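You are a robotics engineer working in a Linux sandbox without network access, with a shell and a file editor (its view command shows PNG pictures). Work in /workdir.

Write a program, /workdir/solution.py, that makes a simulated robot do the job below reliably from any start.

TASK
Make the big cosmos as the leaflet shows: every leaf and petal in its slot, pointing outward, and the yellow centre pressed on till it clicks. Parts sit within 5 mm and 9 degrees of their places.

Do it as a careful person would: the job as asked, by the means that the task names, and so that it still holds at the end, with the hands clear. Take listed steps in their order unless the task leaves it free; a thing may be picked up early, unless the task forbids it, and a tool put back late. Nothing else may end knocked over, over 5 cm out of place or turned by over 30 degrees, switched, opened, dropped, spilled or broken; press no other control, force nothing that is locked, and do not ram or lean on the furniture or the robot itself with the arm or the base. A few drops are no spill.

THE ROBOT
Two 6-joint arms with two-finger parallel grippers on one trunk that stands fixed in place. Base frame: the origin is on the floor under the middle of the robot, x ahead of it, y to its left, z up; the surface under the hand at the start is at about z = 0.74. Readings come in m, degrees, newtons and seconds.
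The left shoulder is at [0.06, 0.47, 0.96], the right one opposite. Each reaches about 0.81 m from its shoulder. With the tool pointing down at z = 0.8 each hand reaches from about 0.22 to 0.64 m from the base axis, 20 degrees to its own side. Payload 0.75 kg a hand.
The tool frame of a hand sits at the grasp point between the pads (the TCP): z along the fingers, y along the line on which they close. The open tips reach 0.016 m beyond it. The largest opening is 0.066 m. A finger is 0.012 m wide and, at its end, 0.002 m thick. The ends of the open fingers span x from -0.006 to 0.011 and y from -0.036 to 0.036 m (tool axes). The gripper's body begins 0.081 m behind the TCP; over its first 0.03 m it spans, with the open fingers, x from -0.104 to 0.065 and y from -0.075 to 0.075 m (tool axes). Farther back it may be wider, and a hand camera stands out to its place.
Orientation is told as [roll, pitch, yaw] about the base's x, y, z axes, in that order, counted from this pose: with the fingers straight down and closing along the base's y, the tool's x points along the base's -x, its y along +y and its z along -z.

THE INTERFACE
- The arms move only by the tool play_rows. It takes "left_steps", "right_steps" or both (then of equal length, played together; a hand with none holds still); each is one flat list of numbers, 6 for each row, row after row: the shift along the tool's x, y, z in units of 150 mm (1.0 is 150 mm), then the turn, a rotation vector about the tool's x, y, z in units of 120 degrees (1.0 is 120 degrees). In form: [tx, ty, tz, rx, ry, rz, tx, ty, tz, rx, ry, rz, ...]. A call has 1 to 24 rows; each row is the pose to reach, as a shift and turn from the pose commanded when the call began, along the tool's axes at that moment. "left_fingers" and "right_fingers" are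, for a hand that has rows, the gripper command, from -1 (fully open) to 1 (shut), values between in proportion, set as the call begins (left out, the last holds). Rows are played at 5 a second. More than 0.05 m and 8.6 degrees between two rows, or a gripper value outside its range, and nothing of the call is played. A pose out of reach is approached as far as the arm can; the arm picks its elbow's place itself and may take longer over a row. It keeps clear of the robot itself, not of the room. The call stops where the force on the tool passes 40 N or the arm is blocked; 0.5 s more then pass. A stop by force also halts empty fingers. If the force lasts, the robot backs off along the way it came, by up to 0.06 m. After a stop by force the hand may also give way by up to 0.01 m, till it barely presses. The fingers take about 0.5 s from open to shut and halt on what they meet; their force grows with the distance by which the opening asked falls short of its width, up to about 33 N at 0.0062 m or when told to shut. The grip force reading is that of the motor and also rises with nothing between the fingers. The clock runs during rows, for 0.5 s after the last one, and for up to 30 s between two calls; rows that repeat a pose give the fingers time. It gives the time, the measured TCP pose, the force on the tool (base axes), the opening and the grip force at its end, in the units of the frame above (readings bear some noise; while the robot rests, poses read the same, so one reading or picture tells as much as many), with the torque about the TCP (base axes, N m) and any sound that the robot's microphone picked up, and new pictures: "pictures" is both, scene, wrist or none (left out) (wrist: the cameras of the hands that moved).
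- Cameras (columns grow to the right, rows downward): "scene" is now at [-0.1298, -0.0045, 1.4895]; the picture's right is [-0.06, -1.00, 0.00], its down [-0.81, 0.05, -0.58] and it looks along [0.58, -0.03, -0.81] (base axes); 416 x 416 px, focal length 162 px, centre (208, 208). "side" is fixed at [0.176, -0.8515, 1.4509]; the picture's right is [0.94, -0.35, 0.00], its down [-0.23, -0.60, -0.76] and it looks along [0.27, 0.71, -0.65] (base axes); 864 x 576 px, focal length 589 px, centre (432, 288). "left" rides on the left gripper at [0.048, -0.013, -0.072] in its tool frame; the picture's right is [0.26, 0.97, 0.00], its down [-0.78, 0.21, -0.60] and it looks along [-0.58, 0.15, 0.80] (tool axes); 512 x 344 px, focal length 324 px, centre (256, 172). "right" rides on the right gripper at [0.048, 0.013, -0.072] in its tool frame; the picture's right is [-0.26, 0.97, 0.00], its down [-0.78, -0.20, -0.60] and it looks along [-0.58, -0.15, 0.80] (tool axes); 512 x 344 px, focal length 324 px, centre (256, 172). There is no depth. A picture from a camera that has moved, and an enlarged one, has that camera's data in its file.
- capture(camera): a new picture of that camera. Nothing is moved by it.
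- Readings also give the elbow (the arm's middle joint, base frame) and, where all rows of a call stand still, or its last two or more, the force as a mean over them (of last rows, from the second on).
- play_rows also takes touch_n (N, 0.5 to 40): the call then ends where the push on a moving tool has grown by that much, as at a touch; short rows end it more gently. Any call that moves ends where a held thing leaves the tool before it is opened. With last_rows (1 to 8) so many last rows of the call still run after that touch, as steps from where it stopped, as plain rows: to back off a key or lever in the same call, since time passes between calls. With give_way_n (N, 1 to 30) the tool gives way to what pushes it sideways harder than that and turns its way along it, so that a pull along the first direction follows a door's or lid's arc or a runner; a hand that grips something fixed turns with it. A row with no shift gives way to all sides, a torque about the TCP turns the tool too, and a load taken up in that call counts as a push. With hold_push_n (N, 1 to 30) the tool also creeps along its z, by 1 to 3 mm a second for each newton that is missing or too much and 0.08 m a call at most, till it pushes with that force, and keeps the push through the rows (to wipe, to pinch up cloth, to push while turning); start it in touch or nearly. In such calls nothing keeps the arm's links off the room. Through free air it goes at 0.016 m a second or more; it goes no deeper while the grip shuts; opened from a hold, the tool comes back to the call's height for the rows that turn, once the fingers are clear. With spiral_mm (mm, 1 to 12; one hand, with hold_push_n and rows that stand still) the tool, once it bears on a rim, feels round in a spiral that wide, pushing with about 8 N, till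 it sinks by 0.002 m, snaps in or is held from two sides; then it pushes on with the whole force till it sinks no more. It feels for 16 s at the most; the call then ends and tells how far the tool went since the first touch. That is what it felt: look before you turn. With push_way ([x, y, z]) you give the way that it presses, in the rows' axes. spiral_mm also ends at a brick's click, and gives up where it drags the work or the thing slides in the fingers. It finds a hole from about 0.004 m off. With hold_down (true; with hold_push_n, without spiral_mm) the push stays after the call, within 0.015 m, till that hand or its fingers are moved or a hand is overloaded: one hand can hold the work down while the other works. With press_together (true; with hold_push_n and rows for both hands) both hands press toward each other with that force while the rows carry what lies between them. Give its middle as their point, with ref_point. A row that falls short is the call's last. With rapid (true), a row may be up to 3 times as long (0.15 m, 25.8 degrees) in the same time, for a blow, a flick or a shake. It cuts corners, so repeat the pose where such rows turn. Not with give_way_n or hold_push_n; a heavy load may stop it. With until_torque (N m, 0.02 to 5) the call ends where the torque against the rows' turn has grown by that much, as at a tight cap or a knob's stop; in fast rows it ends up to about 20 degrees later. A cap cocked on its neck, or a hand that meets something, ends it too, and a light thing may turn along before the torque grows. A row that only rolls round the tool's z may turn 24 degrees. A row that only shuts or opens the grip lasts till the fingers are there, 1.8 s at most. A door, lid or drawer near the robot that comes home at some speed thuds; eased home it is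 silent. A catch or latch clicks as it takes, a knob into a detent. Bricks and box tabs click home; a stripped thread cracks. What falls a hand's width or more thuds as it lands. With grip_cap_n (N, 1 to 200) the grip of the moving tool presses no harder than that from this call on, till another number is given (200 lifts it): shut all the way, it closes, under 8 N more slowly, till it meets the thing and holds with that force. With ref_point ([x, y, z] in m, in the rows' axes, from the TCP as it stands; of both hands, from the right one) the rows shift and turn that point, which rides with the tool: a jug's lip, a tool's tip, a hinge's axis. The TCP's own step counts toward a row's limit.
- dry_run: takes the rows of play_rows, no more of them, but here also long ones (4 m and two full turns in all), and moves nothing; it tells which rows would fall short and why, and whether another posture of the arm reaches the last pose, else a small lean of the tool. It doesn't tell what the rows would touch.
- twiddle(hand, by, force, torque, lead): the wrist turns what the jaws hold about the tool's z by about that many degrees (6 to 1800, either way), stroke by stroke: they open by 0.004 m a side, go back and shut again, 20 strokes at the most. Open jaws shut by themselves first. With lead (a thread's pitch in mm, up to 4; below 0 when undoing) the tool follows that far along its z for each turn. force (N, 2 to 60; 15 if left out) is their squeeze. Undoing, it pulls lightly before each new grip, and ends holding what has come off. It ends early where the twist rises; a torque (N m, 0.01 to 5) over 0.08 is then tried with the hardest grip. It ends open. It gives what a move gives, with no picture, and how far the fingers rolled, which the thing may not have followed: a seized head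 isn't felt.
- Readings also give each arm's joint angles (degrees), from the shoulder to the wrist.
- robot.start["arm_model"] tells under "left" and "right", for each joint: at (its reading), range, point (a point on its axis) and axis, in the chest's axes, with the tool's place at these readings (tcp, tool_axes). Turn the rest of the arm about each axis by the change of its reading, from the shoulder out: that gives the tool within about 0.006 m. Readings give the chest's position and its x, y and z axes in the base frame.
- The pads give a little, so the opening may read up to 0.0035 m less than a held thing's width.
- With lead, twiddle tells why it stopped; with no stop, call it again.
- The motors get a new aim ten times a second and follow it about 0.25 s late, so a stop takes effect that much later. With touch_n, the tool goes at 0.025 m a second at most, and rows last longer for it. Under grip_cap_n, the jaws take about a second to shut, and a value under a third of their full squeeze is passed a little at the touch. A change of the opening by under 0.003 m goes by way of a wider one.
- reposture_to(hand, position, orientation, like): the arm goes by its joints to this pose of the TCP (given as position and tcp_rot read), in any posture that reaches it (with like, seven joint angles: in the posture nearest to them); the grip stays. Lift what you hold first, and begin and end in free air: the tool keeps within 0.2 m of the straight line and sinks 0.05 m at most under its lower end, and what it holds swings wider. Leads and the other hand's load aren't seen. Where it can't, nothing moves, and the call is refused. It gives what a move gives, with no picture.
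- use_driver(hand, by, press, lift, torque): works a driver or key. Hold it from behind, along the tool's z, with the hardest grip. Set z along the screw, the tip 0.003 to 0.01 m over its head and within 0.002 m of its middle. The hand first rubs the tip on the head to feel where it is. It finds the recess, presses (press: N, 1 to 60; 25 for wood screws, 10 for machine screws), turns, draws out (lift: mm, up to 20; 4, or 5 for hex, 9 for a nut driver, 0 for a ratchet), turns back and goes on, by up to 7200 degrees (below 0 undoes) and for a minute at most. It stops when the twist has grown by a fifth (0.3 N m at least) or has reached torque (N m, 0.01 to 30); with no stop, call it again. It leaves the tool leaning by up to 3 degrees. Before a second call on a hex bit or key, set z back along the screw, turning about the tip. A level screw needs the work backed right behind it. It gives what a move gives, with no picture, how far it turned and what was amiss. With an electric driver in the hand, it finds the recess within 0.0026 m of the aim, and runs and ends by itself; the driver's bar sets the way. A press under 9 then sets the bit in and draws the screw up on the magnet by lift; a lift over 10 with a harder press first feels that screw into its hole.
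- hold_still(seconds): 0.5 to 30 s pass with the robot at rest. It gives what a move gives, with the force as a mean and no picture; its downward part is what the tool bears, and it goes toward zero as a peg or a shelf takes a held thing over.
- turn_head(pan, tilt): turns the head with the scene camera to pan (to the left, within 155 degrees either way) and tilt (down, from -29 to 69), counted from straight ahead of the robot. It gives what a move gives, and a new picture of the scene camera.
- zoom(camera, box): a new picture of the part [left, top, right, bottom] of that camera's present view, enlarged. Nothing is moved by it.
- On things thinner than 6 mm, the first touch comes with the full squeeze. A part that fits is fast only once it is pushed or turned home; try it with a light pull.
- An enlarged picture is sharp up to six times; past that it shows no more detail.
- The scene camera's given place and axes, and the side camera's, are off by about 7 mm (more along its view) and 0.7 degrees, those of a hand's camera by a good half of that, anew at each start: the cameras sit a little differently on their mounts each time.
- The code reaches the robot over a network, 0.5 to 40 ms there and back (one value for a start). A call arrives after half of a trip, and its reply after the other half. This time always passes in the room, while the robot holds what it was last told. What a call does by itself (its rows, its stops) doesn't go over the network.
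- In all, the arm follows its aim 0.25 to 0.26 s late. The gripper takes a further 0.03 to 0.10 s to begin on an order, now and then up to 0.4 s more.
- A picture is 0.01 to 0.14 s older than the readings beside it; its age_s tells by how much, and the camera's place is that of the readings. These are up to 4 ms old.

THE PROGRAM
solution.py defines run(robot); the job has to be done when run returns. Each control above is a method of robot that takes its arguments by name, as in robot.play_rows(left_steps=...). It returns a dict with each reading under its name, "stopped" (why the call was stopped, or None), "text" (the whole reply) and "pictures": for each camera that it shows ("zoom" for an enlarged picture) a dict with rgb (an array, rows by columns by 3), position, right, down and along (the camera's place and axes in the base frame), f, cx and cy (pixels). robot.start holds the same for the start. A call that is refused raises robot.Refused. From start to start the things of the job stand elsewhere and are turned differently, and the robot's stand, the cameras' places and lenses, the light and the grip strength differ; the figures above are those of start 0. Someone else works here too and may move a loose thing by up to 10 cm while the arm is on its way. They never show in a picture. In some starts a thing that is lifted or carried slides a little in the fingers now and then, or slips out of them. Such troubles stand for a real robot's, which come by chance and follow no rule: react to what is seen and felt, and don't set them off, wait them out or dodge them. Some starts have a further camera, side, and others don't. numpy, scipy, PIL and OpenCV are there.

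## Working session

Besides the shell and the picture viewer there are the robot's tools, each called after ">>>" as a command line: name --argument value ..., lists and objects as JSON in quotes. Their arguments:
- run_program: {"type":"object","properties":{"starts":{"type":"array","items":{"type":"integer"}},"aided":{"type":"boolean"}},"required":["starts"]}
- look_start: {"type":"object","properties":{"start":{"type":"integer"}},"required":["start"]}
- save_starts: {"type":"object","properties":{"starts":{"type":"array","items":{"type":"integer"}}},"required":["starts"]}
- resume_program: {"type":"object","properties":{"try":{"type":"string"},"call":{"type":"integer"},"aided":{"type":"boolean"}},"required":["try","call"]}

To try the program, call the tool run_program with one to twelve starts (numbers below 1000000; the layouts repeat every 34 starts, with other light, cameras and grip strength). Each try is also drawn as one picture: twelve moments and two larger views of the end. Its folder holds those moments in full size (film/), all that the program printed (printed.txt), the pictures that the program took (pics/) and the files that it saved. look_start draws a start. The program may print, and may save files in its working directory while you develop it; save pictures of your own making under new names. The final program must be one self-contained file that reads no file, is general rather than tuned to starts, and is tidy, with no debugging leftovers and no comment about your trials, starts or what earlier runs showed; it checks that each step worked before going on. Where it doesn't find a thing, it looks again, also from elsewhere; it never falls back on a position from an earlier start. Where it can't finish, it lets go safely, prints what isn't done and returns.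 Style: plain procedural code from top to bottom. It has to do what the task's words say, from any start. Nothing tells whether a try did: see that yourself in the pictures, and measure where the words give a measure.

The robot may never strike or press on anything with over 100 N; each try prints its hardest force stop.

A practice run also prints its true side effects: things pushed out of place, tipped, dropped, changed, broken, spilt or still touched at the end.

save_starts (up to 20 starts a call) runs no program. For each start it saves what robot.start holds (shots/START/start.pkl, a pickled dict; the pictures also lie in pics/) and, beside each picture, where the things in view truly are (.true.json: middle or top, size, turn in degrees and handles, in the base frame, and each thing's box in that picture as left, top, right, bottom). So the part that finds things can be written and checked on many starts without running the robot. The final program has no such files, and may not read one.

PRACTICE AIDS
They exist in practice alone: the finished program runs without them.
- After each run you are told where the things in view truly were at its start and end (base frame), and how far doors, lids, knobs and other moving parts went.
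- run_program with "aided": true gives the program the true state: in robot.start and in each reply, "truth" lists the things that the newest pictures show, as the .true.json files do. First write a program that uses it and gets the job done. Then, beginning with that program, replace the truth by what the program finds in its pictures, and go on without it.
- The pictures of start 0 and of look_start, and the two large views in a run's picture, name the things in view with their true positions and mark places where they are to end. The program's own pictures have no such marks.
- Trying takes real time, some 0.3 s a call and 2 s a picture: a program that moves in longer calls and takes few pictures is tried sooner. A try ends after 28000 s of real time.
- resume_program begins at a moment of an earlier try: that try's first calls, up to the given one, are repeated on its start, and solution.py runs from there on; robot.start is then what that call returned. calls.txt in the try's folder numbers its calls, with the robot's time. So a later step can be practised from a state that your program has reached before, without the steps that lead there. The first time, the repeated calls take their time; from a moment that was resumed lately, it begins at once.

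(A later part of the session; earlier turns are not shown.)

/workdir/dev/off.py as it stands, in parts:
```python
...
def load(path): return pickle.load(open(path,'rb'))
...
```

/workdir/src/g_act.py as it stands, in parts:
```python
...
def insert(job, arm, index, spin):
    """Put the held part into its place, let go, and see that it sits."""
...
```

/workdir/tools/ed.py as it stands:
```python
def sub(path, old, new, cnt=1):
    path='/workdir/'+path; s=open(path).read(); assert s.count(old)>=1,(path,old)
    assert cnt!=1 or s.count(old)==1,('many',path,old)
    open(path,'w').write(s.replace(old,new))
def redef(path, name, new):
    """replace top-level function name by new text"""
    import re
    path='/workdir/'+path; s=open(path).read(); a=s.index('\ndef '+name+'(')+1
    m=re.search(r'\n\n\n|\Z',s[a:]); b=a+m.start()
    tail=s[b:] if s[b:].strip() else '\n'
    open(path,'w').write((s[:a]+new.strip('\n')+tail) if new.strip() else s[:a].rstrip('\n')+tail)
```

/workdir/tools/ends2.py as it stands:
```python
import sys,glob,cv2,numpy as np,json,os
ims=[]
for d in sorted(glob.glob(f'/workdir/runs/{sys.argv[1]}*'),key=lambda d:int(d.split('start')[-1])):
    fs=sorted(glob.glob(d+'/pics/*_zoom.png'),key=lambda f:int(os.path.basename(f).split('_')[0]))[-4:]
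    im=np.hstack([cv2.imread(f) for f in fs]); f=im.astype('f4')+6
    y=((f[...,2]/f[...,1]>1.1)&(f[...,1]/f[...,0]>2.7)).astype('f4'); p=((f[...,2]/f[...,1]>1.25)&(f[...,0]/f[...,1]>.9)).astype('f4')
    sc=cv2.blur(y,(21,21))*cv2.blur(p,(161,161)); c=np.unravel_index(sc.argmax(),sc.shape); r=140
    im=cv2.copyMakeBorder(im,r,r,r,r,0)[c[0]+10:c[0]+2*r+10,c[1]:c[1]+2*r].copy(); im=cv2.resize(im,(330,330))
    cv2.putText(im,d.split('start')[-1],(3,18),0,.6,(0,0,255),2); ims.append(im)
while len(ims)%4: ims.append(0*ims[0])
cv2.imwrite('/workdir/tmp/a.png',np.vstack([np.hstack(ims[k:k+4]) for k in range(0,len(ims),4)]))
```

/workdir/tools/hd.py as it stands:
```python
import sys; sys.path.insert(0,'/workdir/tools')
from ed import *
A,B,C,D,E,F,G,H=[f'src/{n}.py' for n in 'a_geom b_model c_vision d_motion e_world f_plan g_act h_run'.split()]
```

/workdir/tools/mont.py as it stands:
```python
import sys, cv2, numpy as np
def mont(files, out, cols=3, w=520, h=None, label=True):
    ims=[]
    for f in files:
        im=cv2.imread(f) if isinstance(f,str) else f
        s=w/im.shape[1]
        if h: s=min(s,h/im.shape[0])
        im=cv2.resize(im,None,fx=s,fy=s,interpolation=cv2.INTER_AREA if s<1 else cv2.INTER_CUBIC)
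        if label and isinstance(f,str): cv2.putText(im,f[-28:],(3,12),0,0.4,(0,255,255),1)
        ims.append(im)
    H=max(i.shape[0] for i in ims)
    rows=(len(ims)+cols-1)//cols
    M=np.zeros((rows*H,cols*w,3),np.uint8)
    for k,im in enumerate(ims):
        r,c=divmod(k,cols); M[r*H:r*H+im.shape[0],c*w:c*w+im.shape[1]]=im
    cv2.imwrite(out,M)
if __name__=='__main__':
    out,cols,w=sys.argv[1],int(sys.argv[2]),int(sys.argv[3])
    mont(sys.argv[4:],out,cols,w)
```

```bash
cd /workdir; cut -c1-200 $(ls -d runs/04[3-9]_start2055 | tail -1)/dev.txt | head -50; cat src/*.py > solution.py; python tools/lint.py; wc -l solution.py
```

```text
[6s/1340] SURVEY #0 stand [523. -96.] 147 sm0.63 ce0.80  @9
[6s/1340] SEARCH small 
[10s/1340] SURVEY #1 stand [523. -96.] 147 sm0.63 ce0.74
   glance [351. 429. 757.] #2 [0.41, 0.35]
   glance [351. 429. 757.] #3 [0.45, 0.43]
   glance [ 744. -715.  755.] #4 [0.48]
   glance [ 746. -591.  754.] #5 [0.49]
   glance [450.   0. 740.] #6 [0.56, 0.56]
   glance [815. -36. 756.] #7 [0.56, 0.48]
   glance [ 480. -261.  767.] #8 [0.71]
[64s/1398] SURVEY #9 stand [523. -96.] 147 sm1.10 ce0.84  @38
[65s/1398] SLIDE to [520. -76.] 146 stand #10 0.79 [ 8.4 -1.1  4.9  0.1] tw[-3.5  0.2  4.5] stand #11 0.7 [-3.1 -2.6 -6.7  0.2] tw[-3.4  0.2  4.5] at [-0.9 -0.5 -0.9] shut15.8 
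  !! the right arm was stopped: stopped in row 4 (right hand): the held thing left the tool; the commanded pose is now the measured one [0.84, 0.42] {'stand': 0.7, 'part': 0.35, 'track': 0.69} #12
[91s/1425] SURVEY #13 stand [513. -99.] 146 sm1.10 ce0.75  @56
[91s/1425] TAKE right small [ 505. -257.] up[17 98 -5] grip55 61[33.6  2.8 49.9] askew0 cost4.38 w0.378 see #14 [0.75] [ -4. -19. -14. -12.   1.  -6.] fol #15 0.57 [ 5. -2. -6. -0. -4.  3.] fol #16 0.
      [[ [] aim [ 18.9  28.5 115.7   3.2  19.1 117.5] lag [ 0.3  2.5  0.5 -0.5 -1.   0.3] sag [ 0.4  0.2  0.5 -0.4 -0.6  0.3] ]] 
  !! the right arm was stopped: stopped in row 1 (right hand): the force on the tool passed its limit at 40 N (the readings are from after the stop); the commanded pose is now the measured one [0.75] 
[113s/1449] SURVEY #19 stand [513. -99.] 146 sm0.57 ce0.84  @74
[113s/1449] SEARCH small 
[116s/1449] SURVEY #20 stand [513. -99.] 146 sm0.57 ce0.85
   glance [ 471. -310.  760.] #21 [0.74, 0.41]
   glance [ 471. -310.  760.] #22 [0.67, 0.41]
   glance [450.   0. 740.] #23 []
   glance [513.  -9. 750.] #24 [0.53, 0.53]
   glance [423. -99. 750.] #25 [0.63, 0.6]
   glance [ 380. -100.  740.] #26 [0.35]
   glance [380. 100. 740.] #27 [0.48, 0.38]
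   glance [ 560. -100.  740.] #28 [0.46, 0.45]
   glance [560. 100. 740.] #29 [0.35]
   glance [603. -99. 750.] #30 [0.63, 0.58]
   glance [ 513. -189.  750.] #31 [0.59, 0.43]
   glance [ 380. -300.  740.] #32 [0.65]
   glance [380. 300. 740.] #33 [0.44, 0.37]
   glance [ 560. -300.  740.] #34 [0.68, 0.31]
   glance [560. 300. 740.] #35 [0.41, 0.38]
   glance [ 380. -500.  740.] #36 [0.21]
   glance [380. 500. 740.] #37 [0.46, 0.43]
   glance [ 560. -500.  740.] #38 [0.37, 0.15]
   glance [560. 500. 740.] #39 [0.46, 0.25]
[258s/1633] SURVEY #40 stand [513. -99.] 146 sm1.10 ce0.75  @147
[258s/1633] TAKE right small [ 504. -265.] up[36 93 -1] grip55 61[33.6  2.8 49.9] askew0 cost5.21 w0.387 see #41 [0.71] [ 1.  2.  3.  3. 10. -5.] fol #42 0.69 [ 3.  0.  7. -2. -5.  3.] fol #43 0.82 [ 
[275s/1651] SET DOWN risk2.8 held #46 0.94  d [-0.1  0.1  0.   0.1]  [ 600. -425.  742.] 150
[296s/1674] SURVEY #47 stand [513. -99.] 146 sm0.98 ce0.76  @177
[296s/1674] TAKE right small [ 588. -403.] up[-53   2  84] grip6 -24[-2.  0. 20.] askew0 cost0.04 w0.498 see #48 [1.01] [-1. -2. -2.  2. -0.  0.] fol #49 0.94 [ 3.  2. -0.  0.  1.  0.] fol #50 0.95 [ 
[308s/1693] INSERT small 3 w0.538 held #52 0.8  d [ 1.9  0.3 -0.5  3. ]  stand #53 0.59 [-6.9  5.6 -0.8  0.2] tw[-3.9  0.2  4.8] held #54 0.9  d [-0.2 -0.2  1.2 -1.2]  stand #56 0.52 [-0.1 -0.9  0.2  
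    PUSH from [1.1 1.6 8.7]  sunk [-1.7 -0.2 -1. ] 6x held #57 0.72  d [-0.1  0.1  0.1 -0.1]  => True [  0.9  -0.7 -15. ]  stand #58 0.52 [ 0.   0.3 -0.7 -0.3]  SEAT #59 [0.95, 0.56, 0.31, 0.34] proud
[342s/1721] SURVEY #60 stand [513. -99.] 146 ce0.85
[342s/1721] END 
unused ['run']
undefined {'Rotation', 'cv2', 'Record', 'np', 'ndimage'}
long [2135] lines 2147
fields never read set()
2147 solution.py
```

```bash
cd /workdir; cp tools/hd.py tmp/e18.py; cat >> tmp/e18.py <<'E'
sub(H,"# the head's view, and how it looks where no part lies","# the head's view, and its look without parts")
E
python tmp/e18.py; cat src/*.py > solution.py; python -m py_compile solution.py; python tools/lint.py; cp solution.py final_047.py; diff final_037.py solution.py | grep -c '^[<>]'; head -24 solution.py
```

```text
unused ['run']
undefined {'cv2', 'ndimage', 'Record', 'np', 'Rotation'}
long [] lines 2147
fields never read set()
62
"""Make the big cosmos: two leaves, eight large petals, five small ones, and the yellow centre.

The head camera finds the stand, the parts and the racks by fitting their shapes to the picture. A planner picks the
next part, arm and grip; where reach is short it hands a part on by way of the table or slides the stand. The hand
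cameras guide each grip and each insertion, and check the result. After any trouble everything is looked at anew.
Lengths are in metres and angles in radians, unless said otherwise.
"""
from types import SimpleNamespace as Record

import cv2
import numpy as np
from scipy import ndimage
from scipy.spatial.transform import Rotation

MM = 0.001
DEG = np.pi / 180
TABLE = 0.74
UP = np.array([0.0, 0.0, 1.0])
DOWN = np.diag([-1.0, 1.0, -1.0, 1.0])
RANDOM = np.random.default_rng(0)


class Trouble(Exception):
    """A step did not go as planned."""
```

>>> run_program --starts '[3061,3064,3069,3073,3075,3076,3081,3085,3088,3091,3092,3093]'

```text
start 3061: the program ran to its end; ended at 1013 s after 777 calls; force stops 0; side effects: none; picture: runs/047_start3061/film.png
truly, at the start (base frame, m): flower stand middle [0.445, 0.056, 0.816], turned 81.0 degrees; large petal middle [0.34, 0.436, 0.767], turned -1.0 degrees; large petal middle [0.338, 0.366, 0.767], turned -1.0 degrees; large petal middle [0.337, 0.296, 0.767], turned -1.0 degrees; large petal middle [0.335, 0.226, 0.767], turned -1.0 degrees; large petal middle [0.565, 0.51, 0.742], turned 93.0 degrees; large petal middle [0.525, 0.399, 0.742], turned -149.0 degrees; large petal middle [0.478, 0.294, 0.767], turned -1.0 degrees; large petal middle [0.483, 0.2, 0.752], turned -175.0 degrees; small petal middle [0.311, 0.135, 0.742], turned -13.0 degrees; small petal middle [0.34, -0.115, 0.752], turned 155.0 degrees; small petal middle [0.316, 0.046, 0.742], turned -56.0 degrees; small petal middle [0.608, -0.173, 0.742], turned 88.0 degrees; small petal middle [0.34, -0.373, 0.742], turned 51.0 degrees; crepe leaf middle [0.58, 0.01, 0.742], turned -94.0 degrees; crepe leaf middle [0.507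, -0.411, 0.742], turned -123.0 degrees
truly, at the end (base frame, m): flower stand middle [0.412, 0.059, 0.816], turned -105.0 degrees; large petal middle [0.456, -0.018, 0.872], turned -60.0 degrees; large petal middle [0.389, -0.027, 0.872], turned -105.0 degrees; large petal middle [0.335, 0.015, 0.872], turned -150.0 degrees; large petal middle [0.488, 0.103, 0.872], turned 30.0 degrees; large petal middle [0.434, 0.144, 0.872], turned 75.0 degrees; large petal middle [0.497, 0.036, 0.872], turned -15.0 degrees; large petal middle [0.326, 0.082, 0.872], turned 165.0 degrees; large petal middle [0.368, 0.135, 0.872], turned 120.0 degrees; small petal middle [0.461, 0.046, 0.877], turned -15.0 degrees; small petal middle [0.379, 0.098, 0.877], turned 129.0 degrees; small petal middle [0.415, 0.008, 0.877], turned -87.0 degrees; small petal middle [0.439, 0.101, 0.877], turned 57.0 degrees; small petal middle [0.364, 0.04, 0.877], turned -159.0 degrees; crepe leaf middle [0.352, -0.027, 0.781], turned -125.0 degrees; crepe leaf middle [0.402, 0.162, 0.781], turned 95.0 degrees

start 3064: the program ran to its end; ended at 1198 s after 910 calls; force stops 0; side effects: none; picture: runs/047_start3064/film.png
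truly, at the start (base frame, m): flower stand middle [0.495, -0.007, 0.816], turned -48.0 degrees; large petal middle [0.325, 0.465, 0.742], turned -32.0 degrees; large petal middle [0.345, 0.312, 0.767], turned 0.0 degrees; large petal middle [0.345, 0.242, 0.767], turned 0.0 degrees; large petal middle [0.345, 0.172, 0.767], turned 0.0 degrees; large petal middle [0.517, 0.392, 0.767], turned 8.0 degrees; large petal middle [0.527, 0.323, 0.767], turned 8.0 degrees; large petal middle [0.537, 0.254, 0.767], turned 8.0 degrees; large petal middle [0.547, 0.184, 0.767], turned 8.0 degrees; small petal middle [0.351, -0.076, 0.742], turned -32.0 degrees; small petal middle [0.385, -0.436, 0.742], turned -81.0 degrees; small petal middle [0.303, 0.065, 0.742], turned 90.0 degrees; small petal middle [0.281, -0.238, 0.743], turned 72.0 degrees; small petal middle [0.301, -0.448, 0.742], turned -73.0 degrees; crepe leaf middle [0.48, -0.326, 0.744], turned -111.0 degrees; crepe leaf middle [0.514, -0.171, 0.742], turned 58.0 degrees
truly, at the end (base frame, m): flower stand middle [0.38, -0.04, 0.816], turned -59.0 degrees; large petal middle [0.304, -0.085, 0.872], turned -149.0 degrees; large petal middle [0.359, -0.126, 0.872], turned -104.0 degrees; large petal middle [0.426, -0.116, 0.872], turned -59.0 degrees; large petal middle [0.295, -0.018, 0.872], turned 166.0 degrees; large petal middle [0.402, 0.046, 0.872], turned 76.0 degrees; large petal middle [0.466, -0.061, 0.872], turned -14.0 degrees; large petal middle [0.335, 0.036, 0.872], turned 121.0 degrees; large petal middle [0.456, 0.006, 0.872], turned 31.0 degrees; small petal middle [0.418, -0.073, 0.877], turned -41.0 degrees; small petal middle [0.424, -0.014, 0.877], turned 31.0 degrees; small petal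 middle [0.361, -0.087, 0.877], turned -113.0 degrees; small petal middle [0.33, -0.036, 0.877], turned 175.0 degrees; small petal middle [0.369, 0.01, 0.877], turned 103.0 degrees; crepe leaf middle [0.299, 0.026, 0.781], turned 141.0 degrees; crepe leaf middle [0.4, -0.142, 0.781], turned -79.0 degrees

start 3069: the program ran to its end; ended at 1247 s after 962 calls; force stops 0; side effects: none; picture: runs/047_start3069/film.png
truly, at the start (base frame, m): flower stand middle [0.463, 0.0, 0.816], turned -90.0 degrees; large petal middle [0.335, 0.398, 0.767], turned 1.0 degrees; large petal middle [0.321, 0.073, 0.742], turned -73.0 degrees; large petal middle [0.338, 0.258, 0.767], turned 1.0 degrees; large petal middle [0.339, 0.188, 0.767], turned 1.0 degrees; large petal middle [0.539, 0.455, 0.742], turned -104.0 degrees; large petal middle [0.548, 0.285, 0.742], turned -101.0 degrees; large petal middle [0.456, 0.145, 0.745], turned -171.0 degrees; large petal middle [0.303, -0.057, 0.742], turned -57.0 degrees; small petal middle [0.627, -0.072, 0.742], turned 89.0 degrees; small petal middle [0.489, -0.468, 0.742], turned -151.0 degrees; small petal middle [0.339, -0.272, 0.772], turned -13.0 degrees; small petal middle [0.357, -0.178, 0.752], turned 162.0 degrees; small petal middle [0.317, -0.369, 0.772], turned -13.0 degrees; crepe leaf middle [0.565, -0.237, 0.742], turned -120.0 degrees; crepe leaf middle [0.33, -0.459, 0.742], turned 7.0 degrees
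truly, at the end (base frame, m): flower stand middle [0.39, 0.046, 0.816], turned -144.0 degrees; large petal middle [0.376, -0.042, 0.872], turned -99.0 degrees; large petal middle [0.477, 0.032, 0.872], turned -9.0 degrees; large petal middle [0.302, 0.059, 0.872], turned 171.0 degrees; large petal middle [0.461, 0.098, 0.872], turned 36.0 degrees; large petal middle [0.442, -0.025, 0.872], turned -54.0 degrees; large petal middle [0.402, 0.133, 0.872], turned 81.0 degrees; large petal middle [0.337, 0.117, 0.872], turned 126.0 degrees; large petal middle [0.318, -0.007, 0.872], turned -144.0 degrees; small petal middle [0.341, 0.061, 0.877], turned 162.0 degrees; small petal middle [0.419, 0.005, 0.877], turned -54.0 degrees; small petal middle [0.36, 0.004, 0.877], turned -126.0 degrees; small petal middle [0.39, 0.097, 0.877], turned 90.0 degrees; small petal middle [0.438, 0.062, 0.877], turned 18.0 degrees; crepe leaf middle [0.29, 0.016, 0.781], turned -164.0 degrees; crepe leaf middle [0.447, 0.133, 0.781], turned 56.0 degrees
the fingers missed the large part
something is in the left hand's way
the large part was lost from sight
the stand is not where it was seen

start 3073: the program ran to its end; ended at 1082 s after 871 calls; force stops 0; side effects: none; picture: runs/047_start3073/film.png
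truly, at the start (base frame, m): flower stand middle [0.525, -0.088, 0.816], turned 169.0 degrees; large petal middle [0.369, -0.064, 0.742], turned -87.0 degrees; large petal middle [0.339, 0.232, 0.752], turned 86.0 degrees; large petal middle [0.345, 0.377, 0.745], turned 23.0 degrees; large petal middle [0.41, 0.134, 0.767], turned 1.0 degrees; large petal middle [0.544, 0.364, 0.767], turned 1.0 degrees; large petal middle [0.545, 0.294, 0.767], turned 1.0 degrees; large petal middle [0.546, 0.224, 0.767], turned 1.0 degrees; large petal middle [0.531, 0.093, 0.742], turned -148.0 degrees; small petal middle [0.319, -0.336, 0.742], turned -114.0 degrees; small petal middle [0.392, -0.25, 0.772], turned 0.0 degrees; small petal middle [0.583, -0.221, 0.742], turned -165.0 degrees; small petal middle [0.401, -0.373, 0.752], turned -126.0 degrees; small petal middle [0.345, -0.493, 0.742], turned -88.0 degrees; crepe leaf middle [0.517, -0.481, 0.742], turned 9.0 degrees; crepe leaf middle [0.718, -0.269, 0.742], turned 137.0 degrees
truly, at the end (base frame, m): flower stand middle [0.413, -0.074, 0.816], turned 173.0 degrees; large petal middle [0.325, -0.064, 0.872], turned 173.0 degrees; large petal middle [0.501, -0.084, 0.872], turned -7.0 degrees; large petal middle [0.344, -0.129, 0.872], turned -142.0 degrees; large petal middle [0.482, -0.019, 0.872], turned 38.0 degrees; large petal middle [0.468, -0.143, 0.872], turned -52.0 degrees; large petal middle [0.403, -0.162, 0.872], turned -97.0 degrees; large petal middle [0.423, 0.014, 0.872], turned 83.0 degrees; large petal middle [0.358, -0.005, 0.872], turned 128.0 degrees; small petal middle [0.388, -0.03, 0.877], turned 120.0 degrees; small petal middle [0.408, -0.124, 0.877], turned -97.0 degrees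; small petal middle [0.447, -0.037, 0.877], turned 47.0 degrees; small petal middle [0.363, -0.084, 0.877], turned -169.0 degrees; small petal middle [0.459, -0.095, 0.877], turned -25.0 degrees; crepe leaf middle [0.32, -0.027, 0.781], turned 153.0 degrees; crepe leaf middle [0.514, -0.05, 0.781], turned 13.0 degrees
the head's view was too far off to plan by

start 3075: the program ran to its end; ended at 1594 s after 1234 calls; force stops 0; side effects: none; picture: runs/047_start3075/film.png
truly, at the start (base frame, m): flower stand middle [0.613, -0.051, 0.816], turned -111.0 degrees; large petal middle [0.457, 0.357, 0.767], turned 1.0 degrees; large petal middle [0.458, 0.287, 0.767], turned 1.0 degrees; large petal middle [0.459, 0.217, 0.767], turned 1.0 degrees; large petal middle [0.46, 0.147, 0.767], turned 1.0 degrees; large petal middle [0.67, 0.383, 0.742], turned -55.0 degrees; large petal middle [0.732, 0.257, 0.742], turned -86.0 degrees; large petal middle [0.444, 0.001, 0.742], turned -119.0 degrees; large petal middle [0.598, 0.142, 0.767], turned 0.0 degrees; small petal middle [0.461, -0.412, 0.744], turned 86.0 degrees; small petal middle [0.671, -0.53, 0.742], turned -70.0 degrees; small petal middle [0.457, -0.096, 0.742], turned 106.0 degrees; small petal middle [0.414, -0.329, 0.752], turned 14.0 degrees; small petal middle [0.519, -0.541, 0.742], turned -64.0 degrees; crepe leaf middle [0.647, -0.202, 0.742], turned 82.0 degrees; crepe leaf middle [0.596, -0.383, 0.744], turned 98.0 degrees
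truly, at the end (base frame, m): flower stand middle [0.628, -0.495, 0.816], turned 60.0 degrees; large petal middle [0.551, -0.452, 0.872], turned 150.0 degrees; large petal middle [0.705, -0.538, 0.872], turned -30.0 degrees; large petal middle [0.713, -0.471, 0.872], turned 15.0 degrees; large petal middle [0.671, -0.418, 0.872], turned 60.0 degrees; large petal middle [0.651, -0.58, 0.872], turned -75.0 degrees; large petal middle [0.543, -0.519, 0.872], turned -165.0 degrees; large petal middle [0.604, -0.41, 0.872], turned 105.0 degrees; large petal middle [0.584, -0.572, 0.872], turned -120.0 degrees; small petal middle [0.638, -0.445, 0.877], turned 78.0 degrees; small petal middle [0.678, -0.489, 0.877], turned 6.0 degrees; small petal middle [0.584, -0.47, 0.877], turned 150.0 degrees; small petal middle [0.59, -0.529, 0.877], turned -138.0 degrees; small petal middle [0.649, -0.541, 0.877], turned -66.0 degrees; crepe leaf middle [0.707, -0.427, 0.781], turned 40.0 degrees; crepe leaf middle [0.61, -0.598, 0.781], turned -100.0 degrees
something is in the right hand's way
something is in the right hand's way
the small part was lost from sight
the stand is not where it was seen

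start 3076: the program ran to its end; ended at 1156 s after 927 calls; force stops 0; side effects: none; picture: runs/047_start3076/film.png
truly, at the start (base frame, m): flower stand middle [0.612, -0.052, 0.816], turned 170.0 degrees; large petal middle [0.45, 0.401, 0.767], turned 0.0 degrees; large petal middle [0.45, 0.331, 0.767], turned 0.0 degrees; large petal middle [0.45, 0.261, 0.767], turned 0.0 degrees; large petal middle [0.45, 0.191, 0.767], turned 0.0 degrees; large petal middle [0.584, 0.39, 0.767], turned 0.0 degrees; large petal middle [0.584, 0.32, 0.767], turned 0.0 degrees; large petal middle [0.584, 0.25, 0.767], turned 0.0 degrees; large petal middle [0.641, 0.135, 0.742], turned 134.0 degrees; small petal middle [0.447, 0.011, 0.742], turned 64.0 degrees; small petal middle [0.402, -0.481, 0.742], turned -91.0 degrees; small petal middle [0.455, 0.09, 0.743], turned -109.0 degrees; small petal middle [0.704, -0.33, 0.742], turned 159.0 degrees; small petal middle [0.442, -0.342, 0.772], turned -1.0 degrees; crepe leaf middle [0.537, -0.217, 0.752], turned -60.0 degrees; crepe leaf middle [0.471, -0.491, 0.742], turned -117.0 degrees
truly, at the end (base frame, m): flower stand middle [0.537, -0.053, 0.816], turned -31.0 degrees; large petal middle [0.451, -0.074, 0.872], turned -166.0 degrees; large petal middle [0.515, 0.032, 0.872], turned 104.0 degrees; large petal middle [0.613, -0.099, 0.872], turned -31.0 degrees; large petal middle [0.558, -0.139, 0.872], turned -76.0 degrees; large petal middle [0.582, 0.023, 0.872], turned 59.0 degrees; large petal middle [0.491, -0.129, 0.872], turned -121.0 degrees; large petal middle [0.622, -0.032, 0.872], turned 14.0 degrees; large petal middle [0.461, -0.008, 0.872], turned 149.0 degrees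; small petal middle [0.504, -0.015, 0.877], turned 131.0 degrees; small petal middle [0.541, -0.104, 0.877], turned -85.0 degrees; small petal middle [0.49, -0.073, 0.877], turned -157.0 degrees; small petal middle [0.563, -0.01, 0.877], turned 59.0 degrees; small petal middle [0.586, -0.065, 0.877], turned -13.0 degrees; crepe leaf middle [0.602, -0.134, 0.781], turned -51.0 degrees; crepe leaf middle [0.435, -0.033, 0.781], turned 169.0 degrees

start 3081: the program ran to its end; ended at 1304 s after 1008 calls; force stops 0; side effects: none; picture: runs/047_start3081/film.png
truly, at the start (base frame, m): flower stand middle [0.503, -0.062, 0.816], turned 95.0 degrees; large petal middle [0.44, 0.398, 0.744], turned -81.0 degrees; large petal middle [0.417, 0.284, 0.767], turned -8.0 degrees; large petal middle [0.407, 0.214, 0.767], turned -8.0 degrees; large petal middle [0.397, 0.145, 0.767], turned -8.0 degrees; large petal middle [0.615, 0.351, 0.744], turned 173.0 degrees; large petal middle [0.608, 0.23, 0.767], turned -10.0 degrees; large petal middle [0.596, 0.161, 0.767], turned -10.0 degrees; large petal middle [0.585, 0.092, 0.767], turned -10.0 degrees; small petal middle [0.638, -0.301, 0.742], turned -141.0 degrees; small petal middle [0.365, 0.05, 0.742], turned 109.0 degrees; small petal middle [0.631, -0.485, 0.742], turned 37.0 degrees; small petal middle [0.367, -0.086, 0.742], turned -99.0 degrees; small petal middle [0.322, -0.277, 0.742], turned -112.0 degrees; crepe leaf middle [0.641, -0.006, 0.742], turned 92.0 degrees; crepe leaf middle [0.488, -0.325, 0.752], turned -22.0 degrees
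truly, at the end (base frame, m): flower stand middle [0.468, -0.08, 0.816], turned -126.0 degrees; large petal middle [0.454, 0.007, 0.872], turned 99.0 degrees; large petal middle [0.396, -0.029, 0.872], turned 144.0 degrees; large petal middle [0.555, -0.066, 0.872], turned 9.0 degrees; large petal middle [0.482, -0.168, 0.872], turned -81.0 degrees; large petal middle [0.416, -0.152, 0.872], turned -126.0 degrees; large petal middle [0.52, -0.009, 0.872], turned 54.0 degrees; large petal middle [0.54, -0.132, 0.872], turned -36.0 degrees; large petal middle [0.381, -0.095, 0.872], turned -171.0 degrees; small petal middle [0.453, -0.129, 0.877], turned -108.0 degrees; small petal middle [0.418, -0.081, 0.877], turned -180.0 degrees; small petal middle [0.453, -0.032, 0.877], turned 108.0 degrees; small petal middle [0.509, -0.11, 0.877], turned -36.0 degrees; small petal middle [0.509, -0.05, 0.877], turned 36.0 degrees; crepe leaf middle [0.382, -0.139, 0.781], turned -146.0 degrees; crepe leaf middle [0.496, 0.02, 0.781], turned 74.0 degrees
the stand is not where it was seen

start 3085: the program ran to its end; ended at 1333 s after 1084 calls; force stops 1, the hardest at 43 N; side effects: none; picture: runs/047_start3085/film.png
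truly, at the start (base frame, m): flower stand middle [0.497, 0.016, 0.816], turned -176.0 degrees; large petal middle [0.337, 0.451, 0.743], turned -21.0 degrees; large petal middle [0.347, 0.045, 0.742], turned -122.0 degrees; large petal middle [0.354, 0.299, 0.752], turned 141.0 degrees; large petal middle [0.306, 0.159, 0.752], turned 6.0 degrees; large petal middle [0.516, 0.444, 0.752], turned -112.0 degrees; large petal middle [0.562, 0.351, 0.767], turned 19.0 degrees; large petal middle [0.585, 0.285, 0.767], turned 19.0 degrees; large petal middle [0.608, 0.219, 0.767], turned 19.0 degrees; small petal middle [0.435, -0.13, 0.742], turned -39.0 degrees; small petal middle [0.342, -0.2, 0.772], turned 0.0 degrees; small petal middle [0.416, -0.431, 0.742], turned 153.0 degrees; small petal middle [0.521, -0.201, 0.742], turned 155.0 degrees; small petal middle [0.27, -0.323, 0.742], turned -118.0 degrees; crepe leaf middle [0.614, -0.362, 0.742], turned -64.0 degrees; crepe leaf middle [0.3, -0.42, 0.742], turned -177.0 degrees
truly, at the end (base frame, m): flower stand middle [0.407, -0.053, 0.816], turned 108.0 degrees; large petal middle [0.328, -0.014, 0.872], turned 153.0 degrees; large petal middle [0.491, -0.026, 0.872], turned 18.0 degrees; large petal middle [0.367, -0.132, 0.872], turned -117.0 degrees; large petal middle [0.379, 0.031, 0.872], turned 108.0 degrees; large petal middle [0.486, -0.093, 0.872], turned -27.0 degrees; large petal middle [0.435, -0.137, 0.872], turned -72.0 degrees; large petal middle [0.447, 0.026, 0.872], turned 63.0 degrees; large petal middle [0.323, -0.081, 0.872], turned -162.0 degrees; small petal middle [0.407, -0.104, 0.877], turned -90.0 degrees; small petal middle [0.456, -0.068, 0.877], turned -18.0 degrees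; small petal middle [0.359, -0.069, 0.877], turned -162.0 degrees; small petal middle [0.437, -0.012, 0.877], turned 54.0 degrees; small petal middle [0.378, -0.012, 0.877], turned 126.0 degrees; crepe leaf middle [0.472, -0.135, 0.781], turned -52.0 degrees; crepe leaf middle [0.41, 0.051, 0.781], turned 88.0 degrees
the leaf part does not go all the way in
the large part is not in the hand as it should be
the right arm was stopped: stopped in row 1 (right hand): the force on the tool passed its limit at 43 N (the readings are from after the stop); the commanded pose is now the measured one

start 3088: the program ran to its end; ended at 923 s after 708 calls; force stops 0; side effects: none; picture: runs/047_start3088/film.png
truly, at the start (base frame, m): flower stand middle [0.463, 0.0, 0.816], turned -90.0 degrees; large petal middle [0.355, 0.406, 0.752], turned 172.0 degrees; large petal middle [0.354, 0.32, 0.767], turned 0.0 degrees; large petal middle [0.354, 0.25, 0.767], turned 0.0 degrees; large petal middle [0.317, 0.079, 0.742], turned -76.0 degrees; large petal middle [0.608, 0.362, 0.742], turned 157.0 degrees; large petal middle [0.484, 0.32, 0.767], turned 0.0 degrees; large petal middle [0.484, 0.25, 0.767], turned 0.0 degrees; large petal middle [0.601, 0.125, 0.742], turned 84.0 degrees; small petal middle [0.433, -0.142, 0.742], turned -42.0 degrees; small petal middle [0.563, -0.274, 0.742], turned -98.0 degrees; small petal middle [0.328, -0.239, 0.772], turned -5.0 degrees; small petal middle [0.422, -0.481, 0.742], turned -11.0 degrees; small petal middle [0.319, -0.338, 0.772], turned -5.0 degrees; crepe leaf middle [0.637, -0.179, 0.742], turned -21.0 degrees; crepe leaf middle [0.604, -0.39, 0.742], turned -62.0 degrees
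truly, at the end (base frame, m): flower stand middle [0.52, -0.147, 0.816], turned -19.0 degrees; large petal middle [0.436, -0.119, 0.872], turned 161.0 degrees; large petal middle [0.48, -0.068, 0.872], turned 116.0 degrees; large petal middle [0.558, -0.227, 0.872], turned -64.0 degrees; large petal middle [0.491, -0.231, 0.872], turned -109.0 degrees; large petal middle [0.603, -0.176, 0.872], turned -19.0 degrees; large petal middle [0.548, -0.064, 0.872], turned 71.0 degrees; large petal middle [0.599, -0.108, 0.872], turned 26.0 degrees; large petal middle [0.44, -0.186, 0.872], turned -154.0 degrees; small petal middle [0.478, -0.176, 0.877], turned -145.0 degrees; small petal middle [0.535, -0.196, 0.877], turned -73.0 degrees; small petal middle [0.536, -0.099, 0.877], turned 71.0 degrees; small petal middle [0.57, -0.148, 0.877], turned -1.0 degrees; small petal middle [0.479, -0.117, 0.877], turned 143.0 degrees; crepe leaf middle [0.416, -0.15, 0.781], turned -179.0 degrees; crepe leaf middle [0.601, -0.212, 0.781], turned -39.0 degrees

start 3091: the program ran to its end; ended at 1486 s after 1150 calls; force stops 0; side effects: none; picture: runs/047_start3091/film.png
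truly, at the start (base frame, m): flower stand middle [0.529, -0.025, 0.816], turned 89.0 degrees; large petal middle [0.391, 0.283, 0.767], turned 1.0 degrees; large petal middle [0.392, 0.213, 0.767], turned 1.0 degrees; large petal middle [0.394, 0.143, 0.767], turned 1.0 degrees; large petal middle [0.317, 0.042, 0.752], turned 60.0 degrees; large petal middle [0.563, 0.418, 0.742], turned -175.0 degrees; large petal middle [0.641, 0.212, 0.742], turned 76.0 degrees; large petal middle [0.534, 0.2, 0.767], turned 0.0 degrees; large petal middle [0.534, 0.13, 0.767], turned 0.0 degrees; small petal middle [0.496, -0.162, 0.742], turned -22.0 degrees; small petal middle [0.383, -0.055, 0.742], turned 163.0 degrees; small petal middle [0.646, -0.293, 0.742], turned 87.0 degrees; small petal middle [0.319, -0.505, 0.742], turned -64.0 degrees; small petal middle [0.348, -0.354, 0.752], turned 20.0 degrees; crepe leaf middle [0.592, -0.155, 0.742], turned 128.0 degrees; crepe leaf middle [0.513, -0.404, 0.752], turned -164.0 degrees
truly, at the end (base frame, m): flower stand middle [0.462, -0.038, 0.816], turned 131.0 degrees; large petal middle [0.456, -0.126, 0.872], turned -94.0 degrees; large petal middle [0.395, -0.096, 0.872], turned -139.0 degrees; large petal middle [0.374, -0.031, 0.872], turned 176.0 degrees; large petal middle [0.52, -0.105, 0.872], turned -49.0 degrees; large petal middle [0.55, -0.045, 0.872], turned -4.0 degrees; large petal middle [0.529, 0.02, 0.872], turned 41.0 degrees; large petal middle [0.468, 0.05, 0.872], turned 86.0 degrees; large petal middle [0.404, 0.029, 0.872], turned 131.0 degrees; small petal middle [0.482, -0.085, 0.877], turned -67.0 degrees; small petal middle [0.418, -0.012, 0.877], turned 149.0 degrees; small petal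 middle [0.512, -0.034, 0.877], turned 5.0 degrees; small petal middle [0.474, 0.011, 0.877], turned 77.0 degrees; small petal middle [0.424, -0.072, 0.878], turned -139.0 degrees; crepe leaf middle [0.424, 0.059, 0.781], turned 111.0 degrees; crepe leaf middle [0.553, -0.089, 0.781], turned -29.0 degrees

start 3092: the program ran to its end; ended at 1207 s after 999 calls; force stops 0; side effects: none; picture: runs/047_start3092/film.png
truly, at the start (base frame, m): flower stand middle [0.54, 0.132, 0.816], turned -99.0 degrees; large petal middle [0.399, 0.6, 0.743], turned -30.0 degrees; large petal middle [0.361, 0.488, 0.752], turned 18.0 degrees; large petal middle [0.398, 0.212, 0.742], turned -79.0 degrees; large petal middle [0.403, 0.328, 0.767], turned -1.0 degrees; large petal middle [0.571, 0.567, 0.767], turned -2.0 degrees; large petal middle [0.568, 0.497, 0.767], turned -2.0 degrees; large petal middle [0.565, 0.427, 0.767], turned -2.0 degrees; large petal middle [0.647, 0.298, 0.742], turned 59.0 degrees; small petal middle [0.528, -0.019, 0.742], turned 123.0 degrees; small petal middle [0.371, 0.11, 0.742], turned 88.0 degrees; small petal middle [0.484, -0.328, 0.742], turned -46.0 degrees; small petal middle [0.407, -0.33, 0.742], turned 19.0 degrees; small petal middle [0.344, -0.137, 0.752], turned -70.0 degrees; crepe leaf middle [0.488, -0.143, 0.75], turned -13.0 degrees; crepe leaf middle [0.586, -0.216, 0.742], turned -140.0 degrees
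truly, at the end (base frame, m): flower stand middle [0.462, 0.149, 0.816], turned 91.0 degrees; large petal middle [0.398, 0.21, 0.872], turned 136.0 degrees; large petal middle [0.526, 0.089, 0.872], turned -44.0 degrees; large petal middle [0.374, 0.148, 0.872], turned -179.0 degrees; large petal middle [0.46, 0.238, 0.872], turned 91.0 degrees; large petal middle [0.401, 0.086, 0.872], turned -134.0 degrees; large petal middle [0.464, 0.061, 0.872], turned -89.0 degrees; large petal middle [0.551, 0.151, 0.872], turned 1.0 degrees; large petal middle [0.524, 0.213, 0.872], turned 46.0 degrees; small petal middle [0.412, 0.148, 0.877], turned -179.0 degrees; small petal middle [0.448, 0.101, 0.877], turned -107.0 degrees; small petal middle [0.445, 0.197, 0.877], turned 109.0 degrees; small petal middle [0.502, 0.18, 0.877], turned 37.0 degrees; small petal middle [0.504, 0.12, 0.877], turned -35.0 degrees; crepe leaf middle [0.5, 0.052, 0.781], turned -69.0 degrees; crepe leaf middle [0.495, 0.248, 0.781], turned 71.0 degrees
something is in the left hand's way
something is in the left hand's way
a centre part lies beyond reach
a centre part lies beyond reach
a centre part lies beyond reach
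a centre part lies beyond reach
a centre part lies beyond reach
a centre part lies beyond reach
a centre part lies beyond reach
a centre part lies beyond reach
not done: 1 of 1 centre parts are not in place

start 3093: the program ran to its end; ended at 1618 s after 1145 calls; force stops 2, the hardest at 47 N; side effects: none; picture: runs/047_start3093/film.png
truly, at the start (base frame, m): flower stand middle [0.489, 0.108, 0.816], turned -39.0 degrees; large petal middle [0.354, 0.49, 0.767], turned 0.0 degrees; large petal middle [0.354, 0.42, 0.767], turned 0.0 degrees; large petal middle [0.354, 0.35, 0.767], turned 0.0 degrees; large petal middle [0.297, 0.238, 0.745], turned 119.0 degrees; large petal middle [0.484, 0.49, 0.767], turned 0.0 degrees; large petal middle [0.609, 0.326, 0.742], turned -81.0 degrees; large petal middle [0.484, 0.35, 0.767], turned 0.0 degrees; large petal middle [0.484, 0.28, 0.767], turned 0.0 degrees; small petal middle [0.287, 0.067, 0.742], turned -180.0 degrees; small petal middle [0.288, -0.163, 0.745], turned 57.0 degrees; small petal middle [0.504, -0.081, 0.742], turned -57.0 degrees; small petal middle [0.537, -0.38, 0.742], turned -29.0 degrees; small petal middle [0.371, -0.353, 0.742], turned 164.0 degrees; crepe leaf middle [0.427, -0.222, 0.751], turned 13.0 degrees; crepe leaf middle [0.594, -0.201, 0.742], turned 34.0 degrees
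truly, at the end (base frame, m): flower stand middle [0.595, 0.454, 0.816], turned 155.0 degrees; large petal middle [0.632, 0.534, 0.872], turned 65.0 degrees; large petal middle [0.512, 0.424, 0.872], turned -160.0 degrees; large petal middle [0.564, 0.537, 0.872], turned 110.0 degrees; large petal middle [0.515, 0.492, 0.872], turned 155.0 degrees; large petal middle [0.675, 0.416, 0.872], turned -25.0 degrees; large petal middle [0.558, 0.374, 0.872], turned -115.0 degrees; large petal middle [0.678, 0.485, 0.872], turned 20.0 degrees; large petal middle [0.625, 0.371, 0.872], turned -70.0 degrees; small petal middle [0.545, 0.461, 0.878], turned 173.0 degrees; small petal middle [0.64, 0.479, 0.877], turned 29.0 degrees; small petal middle [0.585, 0.504, 0.877], turned 101.0 degrees; small petal middle [0.632, 0.419, 0.878], turned -43.0 degrees; small petal middle [0.574, 0.408, 0.877], turned -115.0 degrees; crepe leaf middle [0.521, 0.528, 0.781], turned 135.0 degrees; crepe leaf middle [0.699, 0.445, 0.781], turned -5.0 degrees
the small part was lost from sight
the centre part has left the hand
the left arm was stopped: stopped in row 7 (left hand): the force on the tool passed its limit at 40 N (the readings are from after the stop); the commanded pose is now the measured one
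the left arm was stopped: stopped in row 10 (left hand): the arm was blocked; the commanded pose is now the measured one
the left arm was stopped: stopped in row 1 (left hand): the held thing left the tool; the commanded pose is now the measured one
the left arm was stopped: stopped in row 20 (left hand): the force on the tool passed its limit at 47 N (the readings are from after the stop); the commanded pose is now the measured one
the stand is not where it was seen
the stand is not where it was seen
the stand is not where it was seen
the stand is not where it was seen
the small part is not where it was seen
a small part is nowhere to be seen
the stand is not where it was seen
the left arm was stopped: stopped in row 9 (left hand): the held thing left the tool; the commanded pose is now the measured one
not done: 1 of 5 small parts are not in place
not done: 1 of 1 centre parts are not in place
```

```bash
cd /workdir; python tools/ends2.py 047
```

```text
(no output)
```

View /workdir/tmp/a.png

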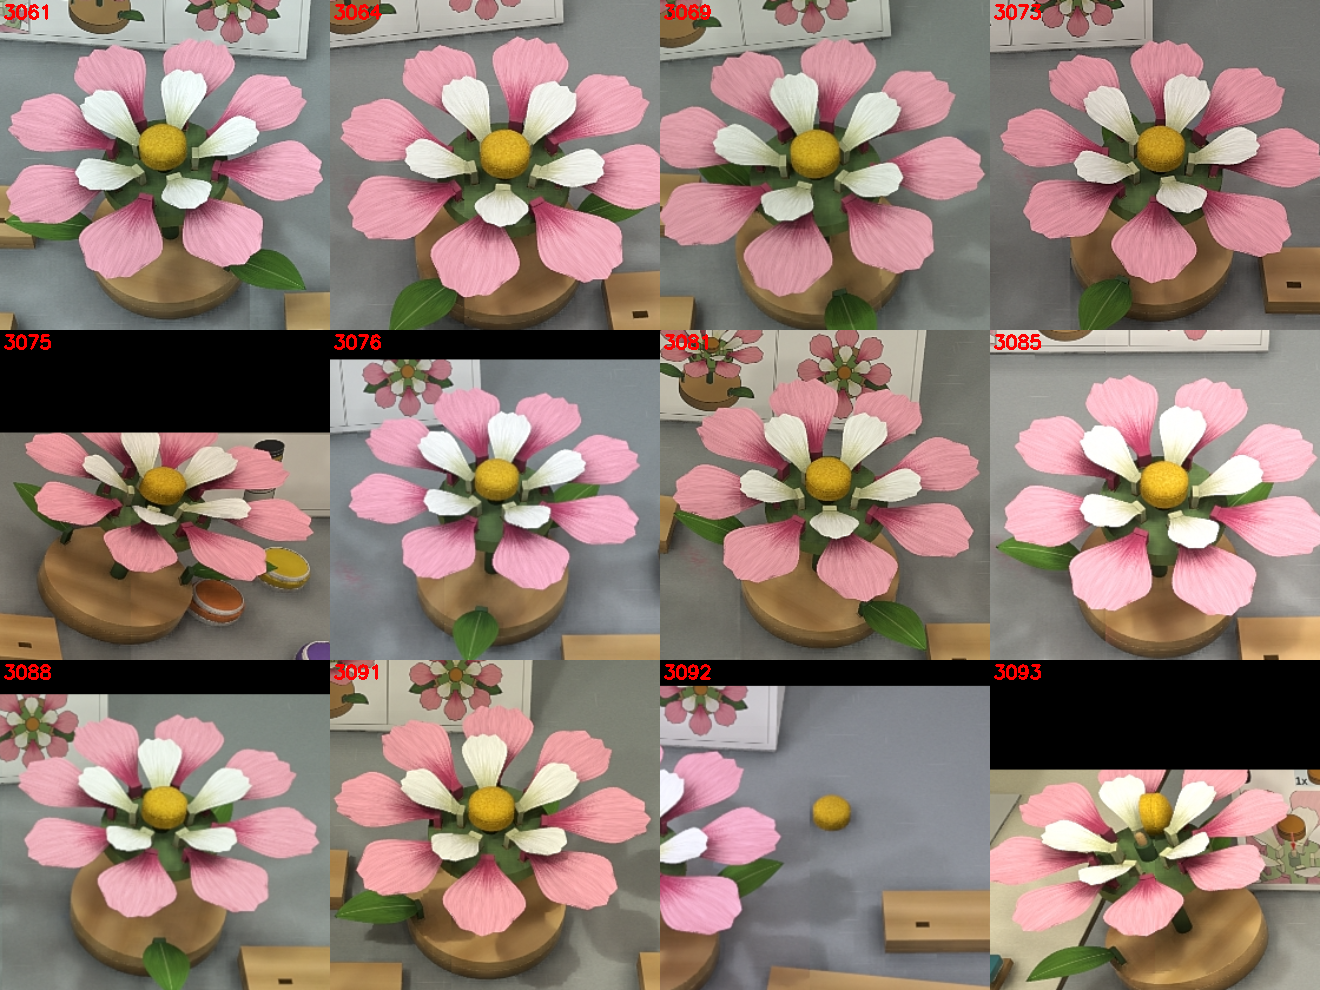

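```bash
cd /workdir; for s in 3092 3093 3075; do cp -r runs/047_start$s/pics keep/p$s; done; cat > tools/sv.py <<'E'
import sys,glob,os,json,cv2,numpy as np; sys.path.insert(0,'/workdir/tools')
from mont import mont
k=lambda f:int(os.path.basename(f).split('_')[0])
def surveys(Q):
    z=[f for f in sorted(glob.glob(Q+'/*_zoom.png'),key=k) if json.load(open(f[:-4]+'.json'))['position'][2]>1.4]
    return [z[i:i+4] for i in range(0,len(z),4)]
def strip(fs):
    im=np.hstack([cv2.imread(f) for f in fs])[:370,200:-200].copy(); cv2.putText(im,str(k(fs[0])),(3,40),0,1.5,(0,0,255),3); return im
if __name__=='__main__':
    S=surveys(sys.argv[1]); print([k(s[0]) for s in S])
    mont([strip(s) for s in eval('S'+sys.argv[2])],'/workdir/tmp/a.png',3,520)
E
python tools/sv.py keep/p3075 "[-18:]"; cp tmp/a.png tmp/b.png; python tools/sv.py keep/p3092 "[:1]"; python tools/sv.py keep/p3093 "[:24]"; ls keep/p3093 | grep left.png | sort -n | tail -62 | tr '\n' ' ' | sed 's/_left.png//g'
```

```text
[5, 88, 96, 120, 213, 260, 348, 430, 525, 545, 591, 671, 748, 922, 984, 1084, 1129, 1215, 1256, 1292]
[5, 29, 190, 214, 541, 563, 567, 574, 594, 598, 607, 648, 855, 942, 946, 955, 959, 969, 973, 984, 988, 998, 1002, 1012, 1016, 1025, 1029, 1039, 1043, 1053]
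[5, 29, 152, 232, 525, 720, 777, 845, 919, 923, 934, 938, 995, 1003, 1011, 1019, 1029, 1049, 1059, 1063, 1137, 1147, 1151, 1166, 1185, 1205]
890 892 894 896 908 928 930 945 949 952 955 958 961 964 966 968 970 973 975 978 981 983 986 989 992 1000 1008 1016 1024 1026 1034 1037 1055 1069 1071 1073 1076 1078 1082 1085 1087 1089 1091 1094 1097 1101 1104 1106 1108 1112 1115 1117 1142 1144 1157 1159 1161 1163 1171 1173 1190 1192 
```

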